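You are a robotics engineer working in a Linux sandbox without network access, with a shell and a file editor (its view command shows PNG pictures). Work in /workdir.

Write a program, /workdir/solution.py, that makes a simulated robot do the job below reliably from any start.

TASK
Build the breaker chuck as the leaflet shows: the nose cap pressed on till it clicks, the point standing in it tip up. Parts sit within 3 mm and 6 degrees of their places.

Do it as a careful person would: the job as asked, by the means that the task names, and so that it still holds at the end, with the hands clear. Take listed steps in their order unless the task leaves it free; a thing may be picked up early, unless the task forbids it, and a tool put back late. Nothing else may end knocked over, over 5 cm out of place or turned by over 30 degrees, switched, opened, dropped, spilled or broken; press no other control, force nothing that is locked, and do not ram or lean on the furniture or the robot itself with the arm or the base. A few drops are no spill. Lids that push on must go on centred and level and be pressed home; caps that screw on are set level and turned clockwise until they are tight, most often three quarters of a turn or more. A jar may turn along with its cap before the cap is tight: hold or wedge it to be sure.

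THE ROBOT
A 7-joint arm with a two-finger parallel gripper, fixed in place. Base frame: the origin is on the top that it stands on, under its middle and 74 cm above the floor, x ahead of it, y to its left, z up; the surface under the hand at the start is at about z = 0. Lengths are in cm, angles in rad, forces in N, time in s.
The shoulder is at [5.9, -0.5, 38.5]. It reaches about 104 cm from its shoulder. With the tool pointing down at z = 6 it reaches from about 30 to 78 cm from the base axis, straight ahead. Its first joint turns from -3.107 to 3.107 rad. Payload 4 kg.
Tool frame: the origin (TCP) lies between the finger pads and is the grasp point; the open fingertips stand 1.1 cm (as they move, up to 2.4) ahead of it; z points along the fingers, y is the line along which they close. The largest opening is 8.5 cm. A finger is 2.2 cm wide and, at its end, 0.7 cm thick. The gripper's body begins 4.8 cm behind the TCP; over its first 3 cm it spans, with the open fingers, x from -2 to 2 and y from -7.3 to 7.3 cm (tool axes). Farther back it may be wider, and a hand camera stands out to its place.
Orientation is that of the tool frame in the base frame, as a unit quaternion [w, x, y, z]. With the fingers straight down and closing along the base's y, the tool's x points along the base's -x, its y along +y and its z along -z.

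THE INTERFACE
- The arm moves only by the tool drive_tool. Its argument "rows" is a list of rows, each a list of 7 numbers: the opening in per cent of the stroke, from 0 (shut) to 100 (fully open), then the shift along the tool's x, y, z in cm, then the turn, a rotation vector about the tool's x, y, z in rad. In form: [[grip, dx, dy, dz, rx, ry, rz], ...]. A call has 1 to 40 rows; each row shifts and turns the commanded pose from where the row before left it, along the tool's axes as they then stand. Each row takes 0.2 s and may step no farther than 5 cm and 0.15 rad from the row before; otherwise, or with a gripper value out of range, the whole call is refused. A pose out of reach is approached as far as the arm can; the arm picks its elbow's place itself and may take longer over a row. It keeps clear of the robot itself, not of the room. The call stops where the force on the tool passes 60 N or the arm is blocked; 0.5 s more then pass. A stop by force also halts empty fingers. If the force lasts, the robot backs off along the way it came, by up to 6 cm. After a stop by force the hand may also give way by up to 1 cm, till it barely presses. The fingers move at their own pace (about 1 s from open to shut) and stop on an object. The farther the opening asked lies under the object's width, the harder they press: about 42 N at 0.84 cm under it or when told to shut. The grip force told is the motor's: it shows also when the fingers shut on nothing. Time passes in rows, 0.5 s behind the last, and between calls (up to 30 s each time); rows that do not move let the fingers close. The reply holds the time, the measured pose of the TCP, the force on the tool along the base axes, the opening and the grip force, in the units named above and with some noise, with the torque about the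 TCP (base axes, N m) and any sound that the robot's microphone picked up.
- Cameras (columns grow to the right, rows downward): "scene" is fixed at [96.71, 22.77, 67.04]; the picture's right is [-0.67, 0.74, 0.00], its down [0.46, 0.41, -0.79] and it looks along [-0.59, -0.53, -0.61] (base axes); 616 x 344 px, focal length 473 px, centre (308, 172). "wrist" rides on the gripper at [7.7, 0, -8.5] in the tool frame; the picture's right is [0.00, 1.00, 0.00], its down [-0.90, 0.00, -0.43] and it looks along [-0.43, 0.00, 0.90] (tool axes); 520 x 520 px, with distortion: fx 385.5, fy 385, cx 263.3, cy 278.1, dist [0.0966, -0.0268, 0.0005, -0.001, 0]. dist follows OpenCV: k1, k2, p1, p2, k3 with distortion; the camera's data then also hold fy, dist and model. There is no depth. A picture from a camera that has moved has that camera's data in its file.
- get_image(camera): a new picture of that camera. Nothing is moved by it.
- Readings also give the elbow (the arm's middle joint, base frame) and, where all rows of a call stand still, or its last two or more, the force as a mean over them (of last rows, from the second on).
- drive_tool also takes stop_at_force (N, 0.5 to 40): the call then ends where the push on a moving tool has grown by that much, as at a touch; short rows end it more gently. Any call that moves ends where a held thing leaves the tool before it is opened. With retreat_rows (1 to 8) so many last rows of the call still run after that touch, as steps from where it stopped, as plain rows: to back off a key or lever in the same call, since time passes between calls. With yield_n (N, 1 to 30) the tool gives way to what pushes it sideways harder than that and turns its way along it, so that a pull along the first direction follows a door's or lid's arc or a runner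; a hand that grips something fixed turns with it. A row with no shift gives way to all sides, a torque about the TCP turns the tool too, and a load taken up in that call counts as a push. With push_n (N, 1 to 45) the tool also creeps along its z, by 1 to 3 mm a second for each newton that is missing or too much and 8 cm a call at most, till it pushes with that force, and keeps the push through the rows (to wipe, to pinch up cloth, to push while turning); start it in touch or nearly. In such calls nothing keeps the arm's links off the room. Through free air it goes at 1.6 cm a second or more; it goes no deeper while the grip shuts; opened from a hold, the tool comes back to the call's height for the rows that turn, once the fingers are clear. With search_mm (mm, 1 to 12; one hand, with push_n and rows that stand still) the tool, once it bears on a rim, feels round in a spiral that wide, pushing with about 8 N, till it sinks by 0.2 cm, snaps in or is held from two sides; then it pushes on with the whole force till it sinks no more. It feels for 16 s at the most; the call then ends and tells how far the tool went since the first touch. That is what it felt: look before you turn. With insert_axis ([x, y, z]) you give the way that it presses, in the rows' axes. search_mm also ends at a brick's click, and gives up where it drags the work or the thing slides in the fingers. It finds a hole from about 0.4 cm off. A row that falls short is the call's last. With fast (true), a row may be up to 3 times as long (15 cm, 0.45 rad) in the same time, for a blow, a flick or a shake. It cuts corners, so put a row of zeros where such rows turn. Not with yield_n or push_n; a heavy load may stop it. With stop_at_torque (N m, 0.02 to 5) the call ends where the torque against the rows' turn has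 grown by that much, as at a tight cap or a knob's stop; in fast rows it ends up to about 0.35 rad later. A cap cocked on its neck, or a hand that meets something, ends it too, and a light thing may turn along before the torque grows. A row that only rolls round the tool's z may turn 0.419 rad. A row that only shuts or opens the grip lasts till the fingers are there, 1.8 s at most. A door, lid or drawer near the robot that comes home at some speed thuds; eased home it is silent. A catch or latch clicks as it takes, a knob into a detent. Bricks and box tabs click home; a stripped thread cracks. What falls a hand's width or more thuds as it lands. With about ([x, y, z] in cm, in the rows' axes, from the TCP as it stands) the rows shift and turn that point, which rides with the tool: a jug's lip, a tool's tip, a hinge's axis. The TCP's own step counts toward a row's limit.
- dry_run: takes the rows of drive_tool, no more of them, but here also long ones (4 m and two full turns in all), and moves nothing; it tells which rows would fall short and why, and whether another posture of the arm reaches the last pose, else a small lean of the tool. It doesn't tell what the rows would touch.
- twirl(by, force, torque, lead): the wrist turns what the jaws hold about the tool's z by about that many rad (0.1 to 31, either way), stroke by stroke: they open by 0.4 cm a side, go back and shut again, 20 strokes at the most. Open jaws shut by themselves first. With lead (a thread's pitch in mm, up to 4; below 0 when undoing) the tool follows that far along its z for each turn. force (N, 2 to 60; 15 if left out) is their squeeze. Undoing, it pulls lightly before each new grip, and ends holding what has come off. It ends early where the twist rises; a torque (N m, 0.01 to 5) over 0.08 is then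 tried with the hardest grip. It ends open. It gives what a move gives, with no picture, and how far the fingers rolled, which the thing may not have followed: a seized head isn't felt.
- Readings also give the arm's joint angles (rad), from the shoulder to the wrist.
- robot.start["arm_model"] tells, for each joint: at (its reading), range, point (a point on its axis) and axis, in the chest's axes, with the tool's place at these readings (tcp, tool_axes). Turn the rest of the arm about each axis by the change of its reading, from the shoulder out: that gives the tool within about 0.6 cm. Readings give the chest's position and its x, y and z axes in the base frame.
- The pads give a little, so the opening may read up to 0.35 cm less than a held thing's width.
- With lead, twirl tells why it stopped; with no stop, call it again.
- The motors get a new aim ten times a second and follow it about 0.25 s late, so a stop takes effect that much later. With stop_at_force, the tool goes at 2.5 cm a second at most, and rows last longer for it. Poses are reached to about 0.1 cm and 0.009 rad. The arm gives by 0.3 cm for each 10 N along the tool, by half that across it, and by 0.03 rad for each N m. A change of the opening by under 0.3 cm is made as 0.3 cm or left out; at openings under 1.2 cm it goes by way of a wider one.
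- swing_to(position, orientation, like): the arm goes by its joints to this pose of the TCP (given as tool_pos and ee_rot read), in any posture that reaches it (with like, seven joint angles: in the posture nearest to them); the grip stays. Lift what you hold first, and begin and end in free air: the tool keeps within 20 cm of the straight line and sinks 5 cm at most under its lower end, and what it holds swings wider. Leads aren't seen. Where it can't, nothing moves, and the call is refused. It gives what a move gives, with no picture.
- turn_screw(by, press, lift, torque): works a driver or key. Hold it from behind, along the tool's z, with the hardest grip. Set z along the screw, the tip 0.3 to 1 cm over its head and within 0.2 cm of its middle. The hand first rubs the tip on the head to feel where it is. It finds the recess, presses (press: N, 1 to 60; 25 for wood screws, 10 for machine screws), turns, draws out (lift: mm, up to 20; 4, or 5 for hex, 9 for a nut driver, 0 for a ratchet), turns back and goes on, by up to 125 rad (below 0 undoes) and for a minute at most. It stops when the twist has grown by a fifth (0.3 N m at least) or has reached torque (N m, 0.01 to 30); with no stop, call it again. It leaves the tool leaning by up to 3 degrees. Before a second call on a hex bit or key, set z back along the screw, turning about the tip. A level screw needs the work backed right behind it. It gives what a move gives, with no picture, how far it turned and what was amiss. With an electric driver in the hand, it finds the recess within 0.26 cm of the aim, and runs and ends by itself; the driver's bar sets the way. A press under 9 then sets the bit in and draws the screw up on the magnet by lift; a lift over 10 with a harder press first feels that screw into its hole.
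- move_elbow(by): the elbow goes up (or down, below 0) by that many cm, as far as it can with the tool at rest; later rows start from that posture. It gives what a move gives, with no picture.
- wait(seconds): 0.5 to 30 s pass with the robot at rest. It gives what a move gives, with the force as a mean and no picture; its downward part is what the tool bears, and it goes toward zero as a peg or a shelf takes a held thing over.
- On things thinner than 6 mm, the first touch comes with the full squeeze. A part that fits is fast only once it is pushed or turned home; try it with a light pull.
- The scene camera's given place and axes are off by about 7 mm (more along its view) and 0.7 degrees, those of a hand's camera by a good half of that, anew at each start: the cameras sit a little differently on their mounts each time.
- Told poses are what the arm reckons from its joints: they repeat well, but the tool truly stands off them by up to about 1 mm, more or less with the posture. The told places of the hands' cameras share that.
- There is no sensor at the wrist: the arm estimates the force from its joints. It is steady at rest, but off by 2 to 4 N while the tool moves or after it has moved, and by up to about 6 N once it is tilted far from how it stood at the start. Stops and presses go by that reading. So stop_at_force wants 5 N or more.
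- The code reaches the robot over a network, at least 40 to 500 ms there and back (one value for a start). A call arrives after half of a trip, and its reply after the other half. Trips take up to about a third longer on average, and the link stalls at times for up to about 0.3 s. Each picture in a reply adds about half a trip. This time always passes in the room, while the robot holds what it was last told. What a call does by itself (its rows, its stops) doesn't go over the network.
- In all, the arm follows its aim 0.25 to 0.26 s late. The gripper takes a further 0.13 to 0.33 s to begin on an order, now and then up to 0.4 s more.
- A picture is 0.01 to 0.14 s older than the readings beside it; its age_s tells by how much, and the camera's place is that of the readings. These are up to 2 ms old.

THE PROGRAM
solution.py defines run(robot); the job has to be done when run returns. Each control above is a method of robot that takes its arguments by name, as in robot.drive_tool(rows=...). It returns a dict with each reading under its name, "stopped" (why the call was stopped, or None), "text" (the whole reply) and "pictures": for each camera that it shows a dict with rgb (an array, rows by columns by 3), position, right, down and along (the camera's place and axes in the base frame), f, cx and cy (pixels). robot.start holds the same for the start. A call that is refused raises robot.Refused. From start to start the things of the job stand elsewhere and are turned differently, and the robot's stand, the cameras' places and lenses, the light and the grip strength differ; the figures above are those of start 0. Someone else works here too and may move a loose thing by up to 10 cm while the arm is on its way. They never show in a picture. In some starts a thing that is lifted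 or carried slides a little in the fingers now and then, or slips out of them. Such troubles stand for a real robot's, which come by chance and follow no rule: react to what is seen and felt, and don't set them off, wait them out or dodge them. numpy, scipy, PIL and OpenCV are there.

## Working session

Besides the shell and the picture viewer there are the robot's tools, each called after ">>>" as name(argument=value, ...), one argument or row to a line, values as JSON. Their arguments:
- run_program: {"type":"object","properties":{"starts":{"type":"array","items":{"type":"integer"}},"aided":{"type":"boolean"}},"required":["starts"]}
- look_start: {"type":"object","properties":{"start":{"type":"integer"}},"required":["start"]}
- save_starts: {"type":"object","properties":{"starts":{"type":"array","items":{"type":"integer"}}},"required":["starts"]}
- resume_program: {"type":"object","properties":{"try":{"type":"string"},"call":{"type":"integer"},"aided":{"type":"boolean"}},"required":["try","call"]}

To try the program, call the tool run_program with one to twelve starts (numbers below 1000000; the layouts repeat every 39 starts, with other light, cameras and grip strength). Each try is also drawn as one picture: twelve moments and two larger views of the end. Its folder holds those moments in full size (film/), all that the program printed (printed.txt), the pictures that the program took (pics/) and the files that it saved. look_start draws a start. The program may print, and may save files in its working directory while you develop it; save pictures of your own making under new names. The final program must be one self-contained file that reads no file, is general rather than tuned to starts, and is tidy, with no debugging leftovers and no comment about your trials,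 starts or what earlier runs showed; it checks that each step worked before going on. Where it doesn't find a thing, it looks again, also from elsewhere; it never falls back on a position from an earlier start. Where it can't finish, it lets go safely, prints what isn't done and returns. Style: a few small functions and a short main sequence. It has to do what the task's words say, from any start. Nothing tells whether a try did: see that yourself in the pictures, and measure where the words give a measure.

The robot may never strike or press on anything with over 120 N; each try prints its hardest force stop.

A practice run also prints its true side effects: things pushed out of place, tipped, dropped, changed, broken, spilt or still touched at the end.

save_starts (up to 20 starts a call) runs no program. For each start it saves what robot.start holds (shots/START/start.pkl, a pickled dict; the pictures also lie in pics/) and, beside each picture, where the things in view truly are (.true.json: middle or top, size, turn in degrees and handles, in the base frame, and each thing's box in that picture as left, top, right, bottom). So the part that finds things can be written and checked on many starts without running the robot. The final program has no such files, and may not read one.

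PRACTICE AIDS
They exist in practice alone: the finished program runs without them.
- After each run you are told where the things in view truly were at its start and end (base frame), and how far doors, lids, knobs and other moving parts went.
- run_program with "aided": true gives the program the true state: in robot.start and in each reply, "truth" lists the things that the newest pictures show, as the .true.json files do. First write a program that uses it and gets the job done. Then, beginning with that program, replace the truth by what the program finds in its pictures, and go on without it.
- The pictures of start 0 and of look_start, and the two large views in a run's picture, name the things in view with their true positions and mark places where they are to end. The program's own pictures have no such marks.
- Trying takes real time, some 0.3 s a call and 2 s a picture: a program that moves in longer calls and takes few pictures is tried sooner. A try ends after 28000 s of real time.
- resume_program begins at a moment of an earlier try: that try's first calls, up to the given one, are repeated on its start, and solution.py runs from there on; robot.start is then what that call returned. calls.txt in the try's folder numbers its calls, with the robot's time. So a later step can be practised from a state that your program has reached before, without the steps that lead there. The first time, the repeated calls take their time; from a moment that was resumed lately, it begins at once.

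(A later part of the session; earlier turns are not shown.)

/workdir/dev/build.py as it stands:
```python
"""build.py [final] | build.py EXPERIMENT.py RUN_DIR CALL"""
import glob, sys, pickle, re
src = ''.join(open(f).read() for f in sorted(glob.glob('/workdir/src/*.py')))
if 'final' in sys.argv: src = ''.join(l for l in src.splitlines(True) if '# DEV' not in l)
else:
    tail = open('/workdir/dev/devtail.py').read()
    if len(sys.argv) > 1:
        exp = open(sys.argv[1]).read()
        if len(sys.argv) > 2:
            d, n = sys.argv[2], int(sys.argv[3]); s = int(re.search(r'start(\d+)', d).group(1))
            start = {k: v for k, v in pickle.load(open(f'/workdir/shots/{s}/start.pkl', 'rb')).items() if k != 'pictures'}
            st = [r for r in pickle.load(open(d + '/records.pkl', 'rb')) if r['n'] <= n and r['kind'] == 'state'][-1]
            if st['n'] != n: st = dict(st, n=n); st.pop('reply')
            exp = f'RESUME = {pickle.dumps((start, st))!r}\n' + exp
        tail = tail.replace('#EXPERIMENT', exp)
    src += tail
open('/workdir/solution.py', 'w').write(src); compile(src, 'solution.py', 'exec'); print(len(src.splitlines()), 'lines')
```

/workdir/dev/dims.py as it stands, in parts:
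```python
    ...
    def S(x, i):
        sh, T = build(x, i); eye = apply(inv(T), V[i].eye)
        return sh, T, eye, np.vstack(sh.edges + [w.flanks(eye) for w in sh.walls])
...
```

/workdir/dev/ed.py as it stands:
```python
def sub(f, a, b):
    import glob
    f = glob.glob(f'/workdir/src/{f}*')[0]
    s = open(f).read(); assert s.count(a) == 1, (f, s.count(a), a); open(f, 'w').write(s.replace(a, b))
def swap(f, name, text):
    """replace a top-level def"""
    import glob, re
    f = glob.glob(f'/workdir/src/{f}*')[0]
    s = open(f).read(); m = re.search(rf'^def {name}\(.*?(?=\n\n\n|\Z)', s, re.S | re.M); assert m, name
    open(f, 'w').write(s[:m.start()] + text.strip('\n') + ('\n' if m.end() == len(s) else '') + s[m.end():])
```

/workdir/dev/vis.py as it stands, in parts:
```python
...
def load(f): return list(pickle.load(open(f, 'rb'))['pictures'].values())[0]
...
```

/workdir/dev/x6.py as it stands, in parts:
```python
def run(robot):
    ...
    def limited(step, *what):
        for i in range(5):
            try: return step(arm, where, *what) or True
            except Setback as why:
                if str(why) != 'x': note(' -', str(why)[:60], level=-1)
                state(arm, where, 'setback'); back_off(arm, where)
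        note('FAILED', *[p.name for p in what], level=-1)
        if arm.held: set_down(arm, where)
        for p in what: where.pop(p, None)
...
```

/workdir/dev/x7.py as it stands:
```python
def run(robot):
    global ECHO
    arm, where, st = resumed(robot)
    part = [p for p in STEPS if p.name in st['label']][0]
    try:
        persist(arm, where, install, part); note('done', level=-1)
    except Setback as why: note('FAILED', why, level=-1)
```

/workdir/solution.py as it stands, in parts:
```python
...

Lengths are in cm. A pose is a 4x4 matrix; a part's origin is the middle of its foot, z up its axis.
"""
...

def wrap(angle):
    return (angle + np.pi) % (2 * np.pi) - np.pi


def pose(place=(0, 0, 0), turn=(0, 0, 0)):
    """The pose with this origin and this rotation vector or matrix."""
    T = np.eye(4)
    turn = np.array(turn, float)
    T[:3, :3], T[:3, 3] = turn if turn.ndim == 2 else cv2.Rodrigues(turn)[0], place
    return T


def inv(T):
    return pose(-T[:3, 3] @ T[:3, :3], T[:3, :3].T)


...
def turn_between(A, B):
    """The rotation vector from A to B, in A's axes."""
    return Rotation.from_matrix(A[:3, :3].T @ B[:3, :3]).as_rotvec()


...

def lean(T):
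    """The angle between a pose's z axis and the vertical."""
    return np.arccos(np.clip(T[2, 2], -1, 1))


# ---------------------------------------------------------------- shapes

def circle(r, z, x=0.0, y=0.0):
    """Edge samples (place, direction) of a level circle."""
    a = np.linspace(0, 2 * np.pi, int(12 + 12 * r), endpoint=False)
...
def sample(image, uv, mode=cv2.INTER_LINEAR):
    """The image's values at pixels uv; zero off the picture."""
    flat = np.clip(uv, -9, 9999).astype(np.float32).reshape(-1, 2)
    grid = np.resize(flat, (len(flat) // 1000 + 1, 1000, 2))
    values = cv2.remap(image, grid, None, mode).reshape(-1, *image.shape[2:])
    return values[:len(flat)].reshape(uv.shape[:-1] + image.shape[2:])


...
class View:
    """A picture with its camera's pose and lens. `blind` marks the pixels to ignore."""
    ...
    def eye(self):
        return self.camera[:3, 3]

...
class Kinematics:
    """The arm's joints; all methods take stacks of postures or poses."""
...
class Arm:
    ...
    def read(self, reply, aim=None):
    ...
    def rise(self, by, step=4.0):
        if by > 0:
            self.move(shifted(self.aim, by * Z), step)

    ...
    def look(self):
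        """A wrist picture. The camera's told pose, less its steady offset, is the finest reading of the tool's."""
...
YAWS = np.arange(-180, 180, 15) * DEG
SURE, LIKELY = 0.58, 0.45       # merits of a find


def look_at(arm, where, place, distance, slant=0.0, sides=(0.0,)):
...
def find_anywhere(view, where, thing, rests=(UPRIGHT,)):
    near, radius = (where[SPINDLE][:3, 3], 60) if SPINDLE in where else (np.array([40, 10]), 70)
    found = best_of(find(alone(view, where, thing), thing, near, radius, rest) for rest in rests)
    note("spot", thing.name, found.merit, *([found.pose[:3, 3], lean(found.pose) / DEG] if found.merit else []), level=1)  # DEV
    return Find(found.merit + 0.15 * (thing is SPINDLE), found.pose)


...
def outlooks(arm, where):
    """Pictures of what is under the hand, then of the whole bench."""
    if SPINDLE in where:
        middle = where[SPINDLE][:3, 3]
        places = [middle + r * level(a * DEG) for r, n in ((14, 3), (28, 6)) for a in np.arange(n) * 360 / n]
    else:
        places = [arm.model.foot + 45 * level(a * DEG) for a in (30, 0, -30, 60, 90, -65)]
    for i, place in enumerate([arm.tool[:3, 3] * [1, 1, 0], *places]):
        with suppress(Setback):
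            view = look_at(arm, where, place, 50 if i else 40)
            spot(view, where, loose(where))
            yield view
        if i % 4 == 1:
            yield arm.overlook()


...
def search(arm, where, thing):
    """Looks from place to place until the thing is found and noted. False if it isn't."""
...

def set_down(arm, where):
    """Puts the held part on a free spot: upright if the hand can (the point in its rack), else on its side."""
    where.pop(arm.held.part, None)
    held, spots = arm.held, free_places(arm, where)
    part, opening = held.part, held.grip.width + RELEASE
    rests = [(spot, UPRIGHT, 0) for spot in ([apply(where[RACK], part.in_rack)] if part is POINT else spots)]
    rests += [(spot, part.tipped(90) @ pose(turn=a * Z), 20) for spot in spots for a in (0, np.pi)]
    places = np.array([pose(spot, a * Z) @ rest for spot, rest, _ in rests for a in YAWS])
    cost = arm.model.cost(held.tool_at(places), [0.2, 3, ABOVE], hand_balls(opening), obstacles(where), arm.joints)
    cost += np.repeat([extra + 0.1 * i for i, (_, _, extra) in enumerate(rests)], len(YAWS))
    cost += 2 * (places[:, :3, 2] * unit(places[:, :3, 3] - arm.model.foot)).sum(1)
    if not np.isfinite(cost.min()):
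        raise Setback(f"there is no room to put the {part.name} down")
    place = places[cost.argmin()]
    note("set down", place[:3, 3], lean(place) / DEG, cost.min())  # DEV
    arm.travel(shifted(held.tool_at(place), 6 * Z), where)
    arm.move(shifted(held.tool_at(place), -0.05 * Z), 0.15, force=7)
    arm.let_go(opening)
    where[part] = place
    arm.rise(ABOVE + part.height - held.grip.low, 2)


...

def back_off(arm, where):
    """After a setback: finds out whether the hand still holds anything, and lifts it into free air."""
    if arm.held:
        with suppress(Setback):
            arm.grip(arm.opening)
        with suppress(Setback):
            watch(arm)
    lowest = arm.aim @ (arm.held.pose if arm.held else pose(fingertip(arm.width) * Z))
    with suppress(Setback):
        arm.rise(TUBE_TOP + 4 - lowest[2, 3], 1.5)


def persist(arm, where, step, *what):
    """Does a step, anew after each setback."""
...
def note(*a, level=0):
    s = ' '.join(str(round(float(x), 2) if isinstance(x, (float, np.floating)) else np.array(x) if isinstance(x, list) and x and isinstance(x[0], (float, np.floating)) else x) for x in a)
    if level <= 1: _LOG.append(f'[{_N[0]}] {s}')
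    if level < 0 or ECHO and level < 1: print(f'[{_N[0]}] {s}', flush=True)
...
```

```bash
cd /workdir && python - <<'E'
exec(open('/workdir/dev/ed.py').read())
sub('30', """    grid = np.resize(flat, (len(flat) // 1000 + 1, 1000, 2))
    values = cv2.remap(image, grid, None, mode)""", """    rows = np.resize(flat, (len(flat) // 1000 + 1, 1000, 2))
    values = cv2.remap(image, rows, None, mode)""")
sub('70', '''    """Puts the held part on a free spot: upright if the hand can (the point in its rack), else on its side."""
    where.pop(arm.held.part, None)
''', '''    """Puts a held part on a free spot: upright if the hand can (the point in its rack), else on its side."""
    if not arm.held:
        return
    where.pop(arm.held.part, None)
''')
sub('70', """        if arm.held:
            set_down(arm, where)
        at_spindle""", """        set_down(arm, where)
        at_spindle""")
sub('70', """        if arm.held:
            with suppress(Setback):
                set_down(arm, where)
    arm.rise(5)""", """    with suppress(Setback):
        persist(arm, where, set_down)
        arm.rise(5)""")
sub('60', """SURE, LIKELY = 0.58, 0.45       # merits of a find
""", """SURE, LIKELY = 0.58, 0.45       # merits of a find
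WORKSPACE = np.array([40, 10]), 70      # middle and radius of a disc that covers the bench before the robot
""")
sub('60', "else (np.array([40, 10]), 70)", "else WORKSPACE")
E
python dev/build.py final && awk 'length>120{print FILENAME": "FNR": "length}' solution.py; python -m pyflakes solution.py 2>&1 | head; python -m pycodestyle --max-line-length=120 solution.py 2>&1 | head -5
python - <<'E'
import ast,re
src=open('/workdir/solution.py').read(); t=ast.parse(src)
names=[n.id for n in ast.walk(t) if isinstance(n,ast.Name) and isinstance(n.ctx,ast.Load)]+[n.attr for n in ast.walk(t) if isinstance(n,ast.Attribute) and isinstance(n.ctx,ast.Load)]
for n in ast.walk(t):
    if isinstance(n,(ast.FunctionDef,ast.ClassDef)) and n.name not in names and not n.name.startswith('__'): print('unused def',n.name)
    if isinstance(n,(ast.Import,ast.ImportFrom)):
        for a in n.names:
            if (a.asname or a.name) not in names: print('unused import',a.name)
    if isinstance(n,ast.FunctionDef):
        st={x.id for x in ast.walk(n) if isinstance(x,ast.Name) and isinstance(x.ctx,ast.Store)}|{a.arg for a in n.args.args}
        ld={x.id for x in ast.walk(n) if isinstance(x,ast.Name) and isinstance(x.ctx,ast.Load)}
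        u=st-ld-{'_','self'}
        if u: print('unused local',n.name,u)
        if n.end_lineno-n.lineno>24: print('long',n.name,n.end_lineno-n.lineno+1)
for n in t.body:
    if isinstance(n,ast.Assign):
        for x in ast.walk(n.targets[0]):
            if isinstance(x,ast.Name) and x.id not in names: print('unused const',x.id)
print(sum(isinstance(n,ast.FunctionDef) for n in ast.walk(t)),'functions')
print([l for l in src.splitlines() if re.search(r'\b(note|record|truth|state)\(',l)])
E
```

```text
1454 lines
python3.13: No module named pyflakes
python3.13: No module named pycodestyle
unused def wrap
unused def lean
long calibrate 27
unused local back_off {'where'}
unused def run
138 functions
[]
```

```bash
cd /workdir && grep -n "wrap(" dev/devtail.py dev/x6.py dev/x7.py; python - <<'E'
exec(open('/workdir/dev/ed.py').read())
sub('10', '''def wrap(angle):
    return (angle + np.pi) % (2 * np.pi) - np.pi


''', '')
sub('10', '''

def lean(T):
    """The angle between a pose's z axis and the vertical."""
    return np.arccos(np.clip(T[2, 2], -1, 1))
''', '')
sub('70', "def back_off(arm, where):", "def back_off(arm):")
sub('70', "            back_off(arm, where)", "            back_off(arm)")
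sub('10', '''Lengths are in cm. A pose''', '''Things are found by fitting models of their edges and colours to the pictures. `where` maps each thing that
has been found to its pose. A step that fails its check raises Setback and is done anew from a fresh look.
Lengths are in cm. A pose''')
t=open('/workdir/dev/devtail.py').read()
if 'def lean' not in t:
    open('/workdir/dev/devtail.py','w').write('''

def lean(T):
    return np.arccos(np.clip(T[2, 2], -1, 1))


def wrap(angle):
    return (angle + np.pi) % (2 * np.pi) - np.pi
'''+t)
E
python dev/build.py && python dev/build.py final && head -24 solution.py && tail -62 solution.py && grep -n "#" solution.py | grep -v -- "-----" | cut -c1-170
```

```text
1533 lines
1447 lines
"""Builds the breaker chuck: rollers, locking ring, spring, buffer ring, sleeve, nose cap, point.

Things are found by fitting models of their edges and colours to the pictures. `where` maps each thing that
has been found to its pose. A step that fails its check raises Setback and is done anew from a fresh look.
Lengths are in cm. A pose is a 4x4 matrix; a part's origin is the middle of its foot, z up its axis.
"""
from collections import namedtuple
from contextlib import suppress
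from copy import copy
from dataclasses import dataclass, field, replace
from functools import cached_property
from itertools import product

import cv2
import numpy as np
from scipy.optimize import least_squares
from scipy.spatial import ConvexHull
from scipy.spatial.transform import Rotation


# ---------------------------------------------------------------- geometry

X, Y, Z = np.eye(3)
DEG = np.pi / 180
        press(arm, where, CAP, force, [turn])
        if "snap" in arm.heard or "click" in arm.heard:
            return
    raise Setback("the nose cap doesn't click")


# ---------------------------------------------------------------- the job

def back_off(arm):
    """After a setback: finds out whether the hand still holds anything, and lifts it into free air."""
    if arm.held:
        with suppress(Setback):
            arm.grip(arm.opening)
        with suppress(Setback):
            watch(arm)
    lowest = arm.aim @ (arm.held.pose if arm.held else pose(fingertip(arm.width) * Z))
    with suppress(Setback):
        arm.rise(TUBE_TOP + 4 - lowest[2, 3], 1.5)


def persist(arm, where, step, *what):
    """Does a step, anew after each setback."""
    for tries_left in reversed(range(10)):
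        try:
            return step(arm, where, *what)
        except Setback as setback:
            back_off(arm)
            if not tries_left:
                raise


def install(arm, where, part):
    """Gets the part into its seat from wherever it is, by way of the bench if it needs another grip."""
    for _ in range(5):
        set_down(arm, where)
        at_spindle = part in where and np.linalg.norm((where[part] - where[SPINDLE])[:2, 3]) < 3
        if at_spindle and is_seated(arm, where, part):
            return
        take(arm, where, part)
        seat, cost = best_seat(arm, where, arm.held, arm.joints)
        slid_to_tip = part is POINT and arm.width < POINT.width - 0.15
        if np.isfinite(cost) and not slid_to_tip:
            put_in(arm, where, seat)
    raise Setback(f"the {part.name} won't stay in its seat")


def run(robot):
    arm, where, to_do = Arm(robot), {}, list(STEPS)
    try:
        persist(arm, where, survey)
        while to_do:
            arm.heard = ""
            persist(arm, where, install, to_do[0])
            if to_do[0] is CAP:
                persist(arm, where, press_cap)
            to_do.pop(0)
        print("The chuck is built.")
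    except (Setback, robot.Refused) as setback:
        print(f"Stopped: {setback}. Not done: {', '.join(part.name for part in to_do)}.")
    with suppress(Setback):
        persist(arm, where, set_down)
        arm.rise(5)
112:    taper: float = 0.0      # loss of radius for each cm of height
170:    yaw_span: float = 0.0       # half the turn about the vertical after which it looks the same
191:# Colours are log(red/green), log(blue/green) and log(brightness), all relative to the bench.
231:    width: float                # between the finger pads
232:    low: float                  # how far over its foot the fingertips end
233:    tilts: tuple = (12, 0, 24, 36, 44, 52, 60, -12, -24, -36)      # of the tool in degrees, the best first
234:    squeeze: float = 1.0        # how far under the width the fingers are told to shut
235:    spare: float = 2.0          # how far over the width they open
236:    offset: float = 0.0         # of the TCP from the part's axis, along the line of closing
237:    bite: float = 2.0           # how far past the axis the pads may reach
238:    drop: float | None = 0.0    # how far over its seat it is let go; None if the grip only serves to carry
239:    endwise: bool = False       # the pads are on its ends; `low` is then told as if it lay on its side
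246:    grips: list                 # for when it stands, the best first
247:    side_grips: list            # for when it lies
248:    seat: float                 # height of its foot when it is in place
249:    entry: float = TUBE_TOP     # height of the rim that its foot has to pass
250:    two_way: bool = False       # both ends are alike
251:    in_rack: tuple = ()         # the place of its foot in the rack
255:        # how it may rest on the bench, and how else it may come to rest: on or in the rack, or leaning
368:        self.steel = np.minimum(warm, (0.65 - warmth) / 0.2).clip(0, 1)     # 0 on the bench and on the rack
642:CAMERA = pose([7.68, 0, -8.48], -0.4443 * Y) @ pose(turn=np.pi / 2 * Z)     # in the tool's frame
881:SURE, LIKELY = 0.58, 0.45       # merits of a find
882:WORKSPACE = np.array([40, 10]), 70      # middle and radius of a disc that covers the bench before the robot
1050:            # the scene camera errs for all things much as it does for the spindle
1066:ABOVE = 8.0     # height from which the hand looks at a part before it takes it
1067:RELEASE = 1.5   # how far over a part's width the fingers open to let it go
1175:        # the next try looks at the one place that the search leaves out
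1293:        # this picture and the survey count alike
```

```bash
cd /workdir && python - <<'E'
exec(open('/workdir/dev/ed.py').read())
sub('70', "# the next try looks at the one place that the search leaves out", "# the search leaves out the part's own seat, so that is the next place to look")
sub('70', "except Setback as setback:\n            note(\"SETBACK\", setback,", "except Setback:\n            note(\"SETBACK\", __import__('sys').exc_info()[1],")
E
python dev/build.py final && python - <<'E'
import sys,glob,pickle,numpy as np
sys.path.insert(0,'/workdir')
import solution as S
rows=[]
for f in sorted(glob.glob('/workdir/shots/*/start.pkl')):
    st=pickle.load(open(f,'rb'))
    w,x,y,z=st['ee_rot']; tool=S.pose(st['tool_pos'],S.Rotation.from_quat([x,y,z,w]).as_matrix())
    v=S.View(st['pictures']['wrist']); D=S.inv(S.CAMERA)@S.inv(tool)@v.camera
    rows.append(np.r_[D[:3,3],S.turn_between(np.eye(4),D)/S.DEG,v.focal,v.centre,S.Kinematics(st).foot[:2]])
rows=np.array(rows); np.set_printoptions(precision=3,suppress=True,linewidth=200)
print(len(rows)); print(rows.min(0)); print(rows.max(0))
E
```

```text
1447 lines
40
[ -0.11   -0.077  -0.084  -0.125  -0.159  -0.093 385.5   385.    263.3   278.1     5.98   -0.01 ]
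[  0.117   0.095   0.039   0.098   0.133   0.107 385.5   385.    263.3   278.1     6.01    0.03 ]
```

>>> run_program(
  starts=[120,121,122,123,124,125,126,127,128,129,130,131],
  aided=false,
)

```text
start 120: the program ran to its end; ended at 494 s after 242 calls; force stops 0; side effects: none; picture: runs/031_start120/film.png
truly, at the start (base frame, cm): locking roller middle [35.3, 35.6, 3.4], turned 9.0 degrees; locking roller middle [39.5, 36.3, 3.4], turned 9.0 degrees; locking ring middle [67.3, 34.9, 1.1], turned -68.0 degrees; coil spring middle [76.5, 33.4, 1.2], turned -7.0 degrees; buffer ring middle [58.1, 45.3, 0.6], turned 127.0 degrees; grip sleeve middle [82.7, 45.4, 2.0], turned -116.0 degrees; short breaker point middle [30.8, 34.9, 8.4], turned 9.0 degrees; rubber nose cap middle [23.9, 38.4, 0.9], turned 180.0 degrees; chuck leaflet middle [43.4, 63.3, 13.3], turned 2.0 degrees
truly, at the end (base frame, cm): locking ring middle [54.6, 34.7, 4.7], turned -45.0 degrees; grip sleeve middle [54.6, 34.6, 7.7], turned -2.0 degrees; short breaker point middle [54.5, 34.6, 14.0], turned 39.0 degrees; rubber nose cap middle [54.5, 34.6, 10.7], turned -126.0 degrees
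The chuck is built.

start 121: the program ran to its end; ended at 481 s after 244 calls; force stops 0; side effects: none; picture: runs/031_start121/film.png
truly, at the start (base frame, cm): locking roller middle [36.0, 7.3, 3.4], turned -36.0 degrees; locking roller middle [39.4, 4.8, 3.4], turned -36.0 degrees; locking ring middle [77.2, -26.2, 1.1], turned 35.0 degrees; coil spring middle [63.9, -4.3, 1.2], turned 151.0 degrees; buffer ring middle [39.7, -19.9, 0.6], turned 159.0 degrees; grip sleeve middle [54.5, 5.1, 2.0], turned 127.0 degrees; short breaker point middle [32.3, 10.0, 8.4], turned -36.0 degrees; rubber nose cap middle [33.4, -2.8, 0.9], turned 5.0 degrees; chuck leaflet middle [69.2, 16.1, 13.3], turned -42.0 degrees
truly, at the end (base frame, cm): locking ring middle [48.8, -6.9, 4.7], turned 149.0 degrees; grip sleeve middle [48.9, -7.0, 7.7], turned 121.0 degrees; short breaker point middle [48.8, -7.0, 14.0], turned -111.0 degrees; rubber nose cap middle [48.9, -7.0, 10.7], turned -1.0 degrees; chuck leaflet middle [69.2, 16.1, 13.3], turned -42.0 degrees
The chuck is built.

start 122: the program ran to its end; ended at 444 s after 241 calls; force stops 0; side effects: none; picture: runs/031_start122/film.png
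truly, at the start (base frame, cm): locking roller middle [40.3, 30.6, 3.4], turned 9.0 degrees; locking roller middle [44.5, 31.3, 3.4], turned 9.0 degrees; locking ring middle [52.7, 39.9, 1.1], turned -30.0 degrees; coil spring middle [52.4, 19.8, 1.2], turned 119.0 degrees; buffer ring middle [63.7, 40.5, 0.6], turned 156.0 degrees; grip sleeve middle [70.2, 13.6, 2.0], turned -154.0 degrees; short breaker point middle [35.8, 29.9, 8.4], turned 9.0 degrees; rubber nose cap middle [43.1, 38.0, 0.9], turned 21.0 degrees; circuit board middle [-5.4, 33.5, 0.7], turned 12.0 degrees; battery cover middle [-5.7, 22.3, 2.1], turned 9.0 degrees
truly, at the end (base frame, cm): locking ring middle [59.6, 29.6, 4.7], turned -36.0 degrees; grip sleeve middle [59.6, 29.6, 7.7], turned -131.0 degrees; short breaker point middle [59.5, 29.6, 14.0], turned 39.0 degrees; rubber nose cap middle [59.5, 29.6, 10.7], turned 45.0 degrees
The chuck is built.

start 123: the program ran to its end; ended at 482 s after 229 calls; force stops 0; side effects: none; picture: runs/031_start123/film.png
truly, at the start (base frame, cm): locking roller middle [69.7, -20.6, 3.4], turned -171.0 degrees; locking roller middle [65.5, -21.3, 3.4], turned -171.0 degrees; locking ring middle [43.3, -31.9, 1.1], turned -3.0 degrees; coil spring middle [45.8, -9.6, 1.2], turned 141.0 degrees; buffer ring middle [22.5, -41.0, 0.6], turned -57.0 degrees; grip sleeve middle [25.1, -24.7, 2.0], turned -76.0 degrees; short breaker point middle [74.2, -19.9, 8.4], turned -171.0 degrees; rubber nose cap middle [86.5, -11.9, 0.9], turned 5.0 degrees; chuck leaflet middle [53.0, -50.7, 13.3], turned -174.0 degrees
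truly, at the end (base frame, cm): locking ring middle [50.5, -19.5, 4.7], turned 20.0 degrees; grip sleeve middle [50.4, -19.6, 7.7], turned 8.0 degrees; short breaker point middle [50.5, -19.6, 14.0], turned -171.0 degrees; rubber nose cap middle [50.5, -19.6, 10.7], turned -106.0 degrees
The chuck is built.

start 124: the program ran to its end; ended at 473 s after 225 calls; force stops 0; side effects: none; picture: runs/031_start124/film.png
truly, at the start (base frame, cm): locking roller middle [56.8, 41.8, 3.4], turned -126.0 degrees; locking roller middle [54.3, 38.4, 3.4], turned -126.0 degrees; locking ring middle [47.0, 16.9, 1.1], turned -122.0 degrees; coil spring middle [36.5, 2.8, 1.2], turned -84.0 degrees; buffer ring middle [55.7, 27.2, 0.6], turned 129.0 degrees; grip sleeve middle [26.1, 29.5, 2.0], turned 90.0 degrees; short breaker point middle [59.5, 45.5, 8.4], turned -126.0 degrees; rubber nose cap middle [48.0, 46.8, 0.9], turned -69.0 degrees; chuck leaflet middle [64.2, 7.8, 13.3], turned -129.0 degrees
truly, at the end (base frame, cm): locking ring middle [42.4, 28.9, 4.7], turned -100.0 degrees; grip sleeve middle [42.4, 28.9, 7.7], turned 115.0 degrees; short breaker point middle [42.5, 28.9, 14.0], turned -126.0 degrees; rubber nose cap middle [42.5, 28.9, 10.7], turned -72.0 degrees
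The chuck is built.

start 125: the program ran to its end; ended at 520 s after 254 calls; force stops 0; side effects: none; picture: runs/031_start125/film.png
truly, at the start (base frame, cm): locking roller middle [36.0, 14.4, 3.4], turned -36.0 degrees; locking roller middle [39.4, 11.9, 3.4], turned -36.0 degrees; locking ring middle [63.3, -7.5, 1.1], turned 93.0 degrees; coil spring middle [54.0, -15.2, 1.2], turned -111.0 degrees; buffer ring middle [70.7, -13.3, 0.6], turned -28.0 degrees; grip sleeve middle [45.0, -11.3, 2.0], turned -16.0 degrees; short breaker point middle [32.3, 17.1, 8.4], turned -36.0 degrees; rubber nose cap middle [38.6, 0.8, 0.9], turned 123.0 degrees; chuck leaflet middle [58.4, 27.3, 13.3], turned -49.0 degrees
truly, at the end (base frame, cm): locking ring middle [48.8, 0.1, 4.7], turned 99.0 degrees; grip sleeve middle [49.0, 0.0, 7.7], turned -21.0 degrees; short breaker point middle [48.9, 0.1, 14.0], turned -111.0 degrees; rubber nose cap middle [48.9, 0.1, 10.7], turned 135.0 degrees
The chuck is built.

start 126: the program ran to its end; ended at 476 s after 239 calls; force stops 0; side effects: none; picture: runs/031_start126/film.png
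truly, at the start (base frame, cm): locking roller middle [25.3, 25.6, 3.4], turned 9.0 degrees; locking ring middle [32.7, 38.0, 1.1], turned -167.0 degrees; coil spring middle [72.8, 24.8, 1.2], turned -80.0 degrees; buffer ring middle [44.3, 37.7, 0.6], turned 109.0 degrees; grip sleeve middle [81.1, 35.0, 2.0], turned -12.0 degrees; short breaker point middle [20.8, 24.9, 8.4], turned 9.0 degrees; rubber nose cap middle [59.4, 30.0, 0.9], turned 62.0 degrees; chuck leaflet middle [39.4, 55.3, 13.3], turned 6.0 degrees; circuit board middle [-20.4, 28.5, 0.7], turned 12.0 degrees
truly, at the end (base frame, cm): locking ring middle [44.4, 24.6, 4.7], turned 172.0 degrees; grip sleeve middle [44.5, 24.6, 7.7], turned 99.0 degrees; short breaker point middle [44.5, 24.6, 14.0], turned -81.0 degrees; rubber nose cap middle [44.5, 24.6, 10.7], turned 68.0 degrees; chuck leaflet middle [39.4, 55.3, 13.3], turned 6.0 degrees
The chuck is built.

start 127: the program ran to its end; ended at 471 s after 240 calls; force stops 0; side effects: none; picture: runs/031_start127/film.png
truly, at the start (base frame, cm): locking roller middle [30.3, 25.6, 3.4], turned 9.0 degrees; locking roller middle [34.5, 26.3, 3.4], turned 9.0 degrees; locking ring middle [77.8, 23.8, 1.1], turned 118.0 degrees; coil spring middle [64.8, 35.6, 1.2], turned 176.0 degrees; buffer ring middle [42.3, 37.3, 0.6], turned 4.0 degrees; grip sleeve middle [50.9, 11.8, 2.0], turned -172.0 degrees; short breaker point middle [25.8, 24.9, 8.4], turned 9.0 degrees; rubber nose cap middle [30.7, 5.9, 0.9], turned 106.0 degrees; chuck leaflet middle [41.6, 55.6, 13.3], turned 7.0 degrees
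truly, at the end (base frame, cm): locking ring middle [49.5, 24.7, 4.7], turned 156.0 degrees; grip sleeve middle [49.6, 24.5, 7.7], turned -148.0 degrees; short breaker point middle [49.5, 24.6, 14.0], turned -81.0 degrees; rubber nose cap middle [49.5, 24.6, 10.7], turned 56.0 degrees
The chuck is built.

start 128: the program ran to its end; ended at 504 s after 245 calls; force stops 0; side effects: none; picture: runs/031_start128/film.png
truly, at the start (base frame, cm): locking roller middle [36.0, 14.4, 3.4], turned -36.0 degrees; locking roller middle [39.4, 11.9, 3.4], turned -36.0 degrees; locking ring middle [81.2, -9.6, 1.1], turned 156.0 degrees; coil spring middle [42.6, 4.8, 1.2], turned 65.0 degrees; buffer ring middle [56.8, -15.2, 0.6], turned 41.0 degrees; grip sleeve middle [64.6, -3.8, 2.0], turned 70.0 degrees; short breaker point middle [32.3, 17.1, 8.4], turned -36.0 degrees; rubber nose cap middle [34.4, 0.0, 0.9], turned -146.0 degrees
truly, at the end (base frame, cm): locking ring middle [48.9, 0.1, 4.7], turned -90.0 degrees; grip sleeve middle [48.9, 0.0, 7.7], turned 4.0 degrees; short breaker point middle [48.9, 0.1, 14.0], turned -96.0 degrees; rubber nose cap middle [48.9, 0.1, 10.7], turned -138.0 degrees
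The chuck is built.

start 129: the program ran to its end; ended at 474 s after 220 calls; force stops 0; side effects: none; picture: runs/031_start129/film.png
truly, at the start (base frame, cm): locking roller middle [30.3, 25.6, 3.4], turned 9.0 degrees; locking roller middle [34.5, 26.3, 3.4], turned 9.0 degrees; locking ring middle [61.4, 18.4, 1.1], turned -89.0 degrees; coil spring middle [40.3, 17.3, 1.2], turned 178.0 degrees; buffer ring middle [44.6, 36.2, 0.6], turned -87.0 degrees; grip sleeve middle [73.7, 13.3, 2.0], turned -152.0 degrees; short breaker point middle [25.8, 24.9, 8.4], turned 9.0 degrees; rubber nose cap middle [61.2, 30.5, 0.9], turned -171.0 degrees; chuck leaflet middle [42.4, 54.3, 13.3], turned 7.0 degrees
truly, at the end (base frame, cm): locking ring middle [49.5, 24.6, 4.7], turned -51.0 degrees; grip sleeve middle [49.6, 24.7, 7.7], turned -114.0 degrees; short breaker point middle [49.5, 24.6, 14.0], turned -81.0 degrees; rubber nose cap middle [49.5, 24.6, 10.7], turned -178.0 degrees
The chuck is built.

start 130: the program ran to its end; ended at 572 s after 257 calls; force stops 0; side effects: none; picture: runs/031_start130/film.png
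truly, at the start (base frame, cm): locking roller middle [20.6, 69.7, 3.4], turned -81.0 degrees; locking roller middle [21.3, 65.5, 3.4], turned -81.0 degrees; locking ring middle [5.8, 37.5, 1.1], turned -8.0 degrees; coil spring middle [27.3, 43.5, 1.2], turned -146.0 degrees; buffer ring middle [42.4, 22.4, 0.6], turned 129.0 degrees; grip sleeve middle [25.3, 33.6, 2.0], turned -33.0 degrees; short breaker point middle [19.9, 74.2, 8.4], turned -81.0 degrees; rubber nose cap middle [28.6, 60.0, 0.9], turned -56.0 degrees; chuck leaflet middle [49.5, 62.0, 13.3], turned -80.0 degrees
truly, at the end (base frame, cm): locking ring middle [19.5, 50.5, 4.7], turned -71.0 degrees; grip sleeve middle [19.7, 50.4, 7.7], turned 21.0 degrees; short breaker point middle [19.6, 50.5, 14.0], turned -80.0 degrees; rubber nose cap middle [19.6, 50.5, 10.7], turned -51.0 degrees; chuck leaflet middle [49.5, 62.0, 13.3], turned -80.0 degrees
The chuck is built.

start 131: the program ran to its end; ended at 444 s after 228 calls; force stops 0; side effects: none; picture: runs/031_start131/film.png
truly, at the start (base frame, cm): locking roller middle [25.3, 30.6, 3.4], turned 9.0 degrees; locking roller middle [29.5, 31.3, 3.4], turned 9.0 degrees; locking ring middle [56.8, 28.0, 1.1], turned 62.0 degrees; coil spring middle [65.0, 43.3, 1.2], turned 148.0 degrees; buffer ring middle [53.3, 38.6, 0.6], turned 163.0 degrees; grip sleeve middle [76.0, 45.4, 2.0], turned -102.0 degrees; short breaker point middle [20.8, 29.9, 8.4], turned 9.0 degrees; rubber nose cap middle [25.5, 38.6, 0.9], turned 6.0 degrees; chuck leaflet middle [31.6, 59.0, 13.3], turned 17.0 degrees
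truly, at the end (base frame, cm): locking ring middle [44.6, 29.6, 4.7], turned 26.0 degrees; grip sleeve middle [44.5, 29.5, 7.7], turned 162.0 degrees; short breaker point middle [44.5, 29.6, 14.0], turned -66.0 degrees; rubber nose cap middle [44.5, 29.6, 10.7], turned -2.0 degrees
The chuck is built.
```

```bash
cd /workdir && cp solution.py final_v1.py && ls runs/031_start130 && sed -n '1,12p;40,52p' runs/031_start130/calls.txt | cut -c1-200; ls runs/031_start130/pics | head -8; ls runs/031_start130/pics | wc -l; cat runs/031_start130/printed.txt; cat runs/031_start130/pics/$(ls runs/031_start130/pics | grep json | sed -n 9p)
```

```text
calls.txt
film
film.png
pics
printed.txt
solution.py
1 5.9 s drive_tool
2 9.8 s swing_to
3 13.6 s swing_to
4 14.0 s get_image
5 19.1 s swing_to
6 22.9 s swing_to
7 23.2 s get_image
8 27.6 s swing_to
9 31.3 s swing_to
10 31.6 s get_image
11 36.4 s swing_to
12 39.8 s swing_to
40 113.4 s get_image
41 114.8 s drive_tool
42 117.6 s drive_tool
43 119.2 s drive_tool
44 120.8 s drive_tool
45 122.2 s drive_tool
46 124.5 s drive_tool
47 128.6 s swing_to
48 128.9 s get_image
49 131.6 s drive_tool
50 135.3 s swing_to
51 138.9 s swing_to
52 139.2 s get_image
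000_scene.json
000_scene.png
000_wrist.json
000_wrist.png
006_wrist.json
006_wrist.png
010_wrist.json
010_wrist.png
120
The chuck is built.
{"position": [19.42, 46.04, 55.47], "right": [-0.4992, 0.8665, 0.0013], "down": [0.7482, 0.4303, 0.505], "along": [0.437, 0.2531, -0.8631], "f": 385.5, "cx": 263.3, "cy": 278.1, "fy": 385.0, "dist": [0.0966, -0.0268, 0.0005, -0.001, 0], "model": "radial", "age_s": 0.027}
```

View /workdir/runs/031_start130/film.png

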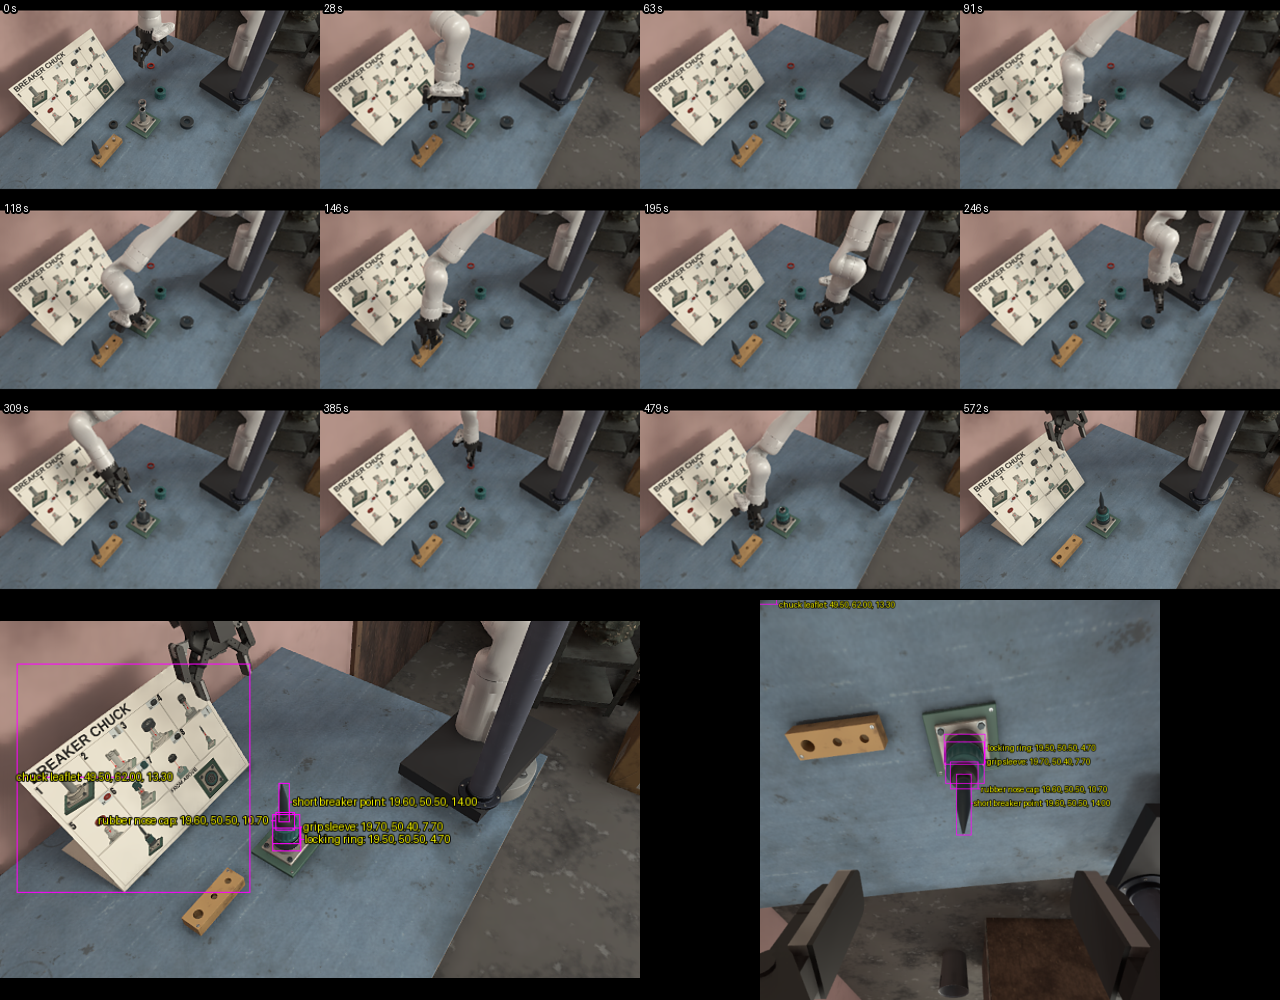

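```bash
cd /workdir && cat > dev/sheet.py <<'E'
"""sheet.py BATCH : the last slanted check picture of the rollers and of the buffer ring (with the spring), for each try"""
import sys, glob, json, re, numpy as np, cv2
tiles=[]
for d in sorted(glob.glob(f'/workdir/runs/{sys.argv[1]}_start*'), key=lambda d:int(d.split('start')[-1])):
    P=[]
    for f in sorted(glob.glob(d+'/pics/*_wrist.json')):
        j=json.load(open(f)); P.append((f,np.array(j['position']),np.array(j['along'])))
    f,p,a=P[-1]; c=p+a*(14-p[2])/a[2]
    row=[]
    for z,off in ((3.8,2.0),(8.65,0)):
        ok=[f for f,p,a in P if abs(np.linalg.norm((p+a*(z-p[2])/a[2]-c)[:2])-off)<0.35 and 0.3<-a[2]<0.95 and 21<(z-p[2])/a[2]<36]
        if z<4:
            later=[f for f,p,a in P if np.linalg.norm((p+a*(4.65-p[2])/a[2]-c)[:2])<0.25 and 0.3<-a[2]<0.9 and f>ok[0]] if ok else []
            ok=[f for f in ok if not later or f<later[0]]
        im=cv2.imread(ok[-1][:-5]+'.png')[278-95:278+95,263-80:263+80] if ok else np.zeros((190,160,3),np.uint8)
        im=cv2.resize(im,None,fx=1.3,fy=1.3,interpolation=cv2.INTER_CUBIC)
        cv2.putText(im,d.split('start')[-1]+(' '+ok[-1].split('/')[-1][:3] if ok else ''),(3,14),0,0.5,(0,255,255),1); row.append(im)
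    tiles.append(np.hstack(row))
while len(tiles)%3: tiles.append(0*tiles[0])
cv2.imwrite('/workdir/view/a.png',np.vstack([np.hstack(tiles[i:i+3]) for i in range(0,len(tiles),3)]))
E
python dev/sheet.py 031
```

```text
(no output)
```

View /workdir/view/a.png

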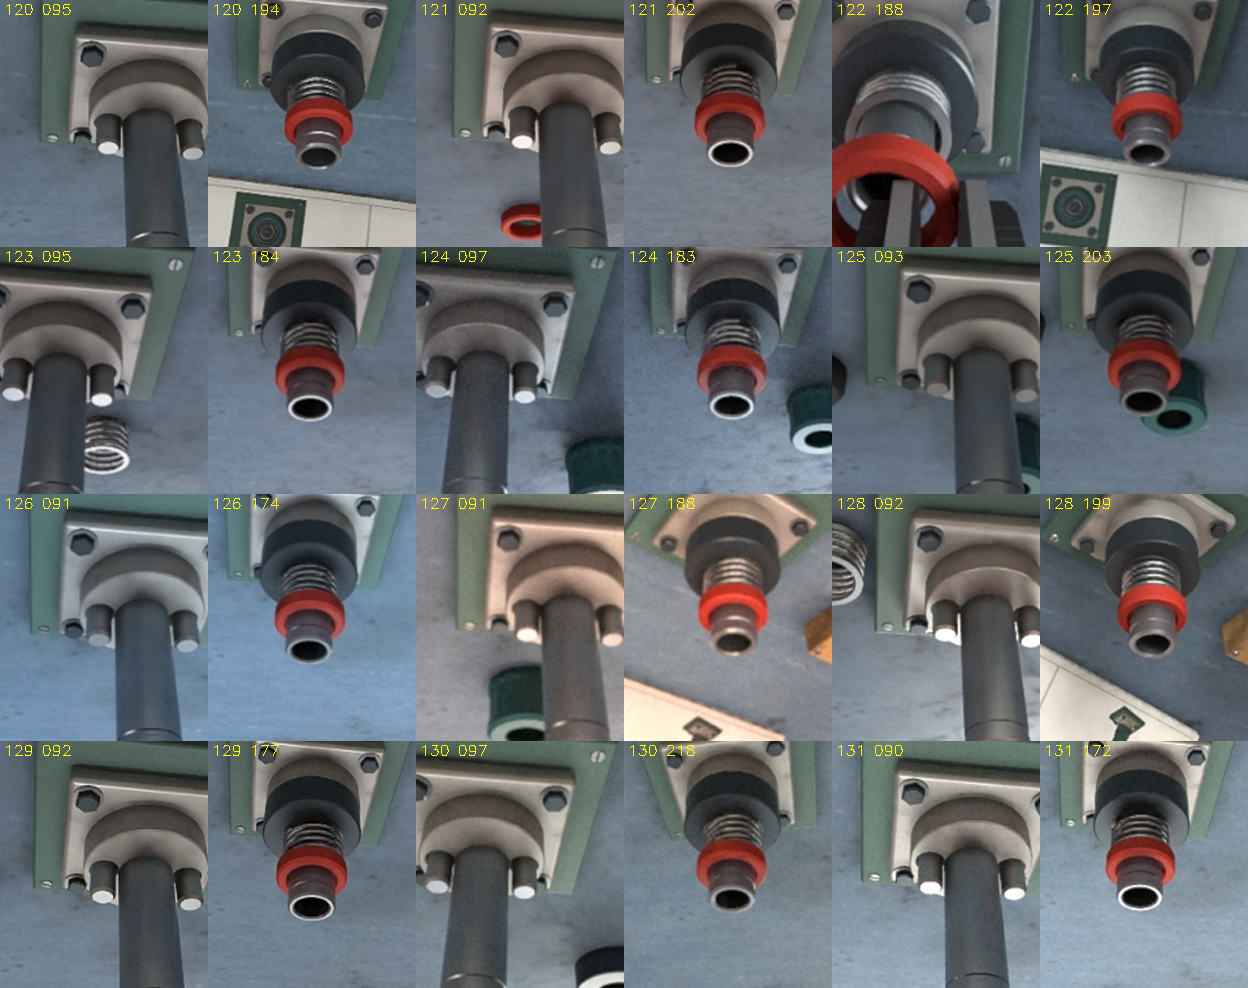

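```bash
cd /workdir && python - <<'E'
exec(open('/workdir/dev/ed.py').read())
sub('70', "except Setback:\n            note(\"SETBACK\", __import__('sys').exc_info()[1],", "except Setback as setback:\n            note(\"SETBACK\", setback,")
sub('70', """            if not tries_left:
                raise
""", """            if not tries_left:
                raise
            print(f"Trying again: {setback}.")
""")
E
sed -i 's/if z<4:/if z<4:\n            ok=[f for f in ok if int(f.split("\/")[-1][:3])<150] or ok/' dev/sheet.py
python dev/build.py final && grep -n -A12 "^def persist" solution.py
```

```text
1448 lines
1406:def persist(arm, where, step, *what):
1407-    """Does a step, anew after each setback."""
1408-    for tries_left in reversed(range(10)):
1409-        try:
1410-            return step(arm, where, *what)
1411-        except Setback as setback:
1412-            back_off(arm)
1413-            if not tries_left:
1414-                raise
1415-            print(f"Trying again: {setback}.")
1416-
1417-
1418-def install(arm, where, part):
```

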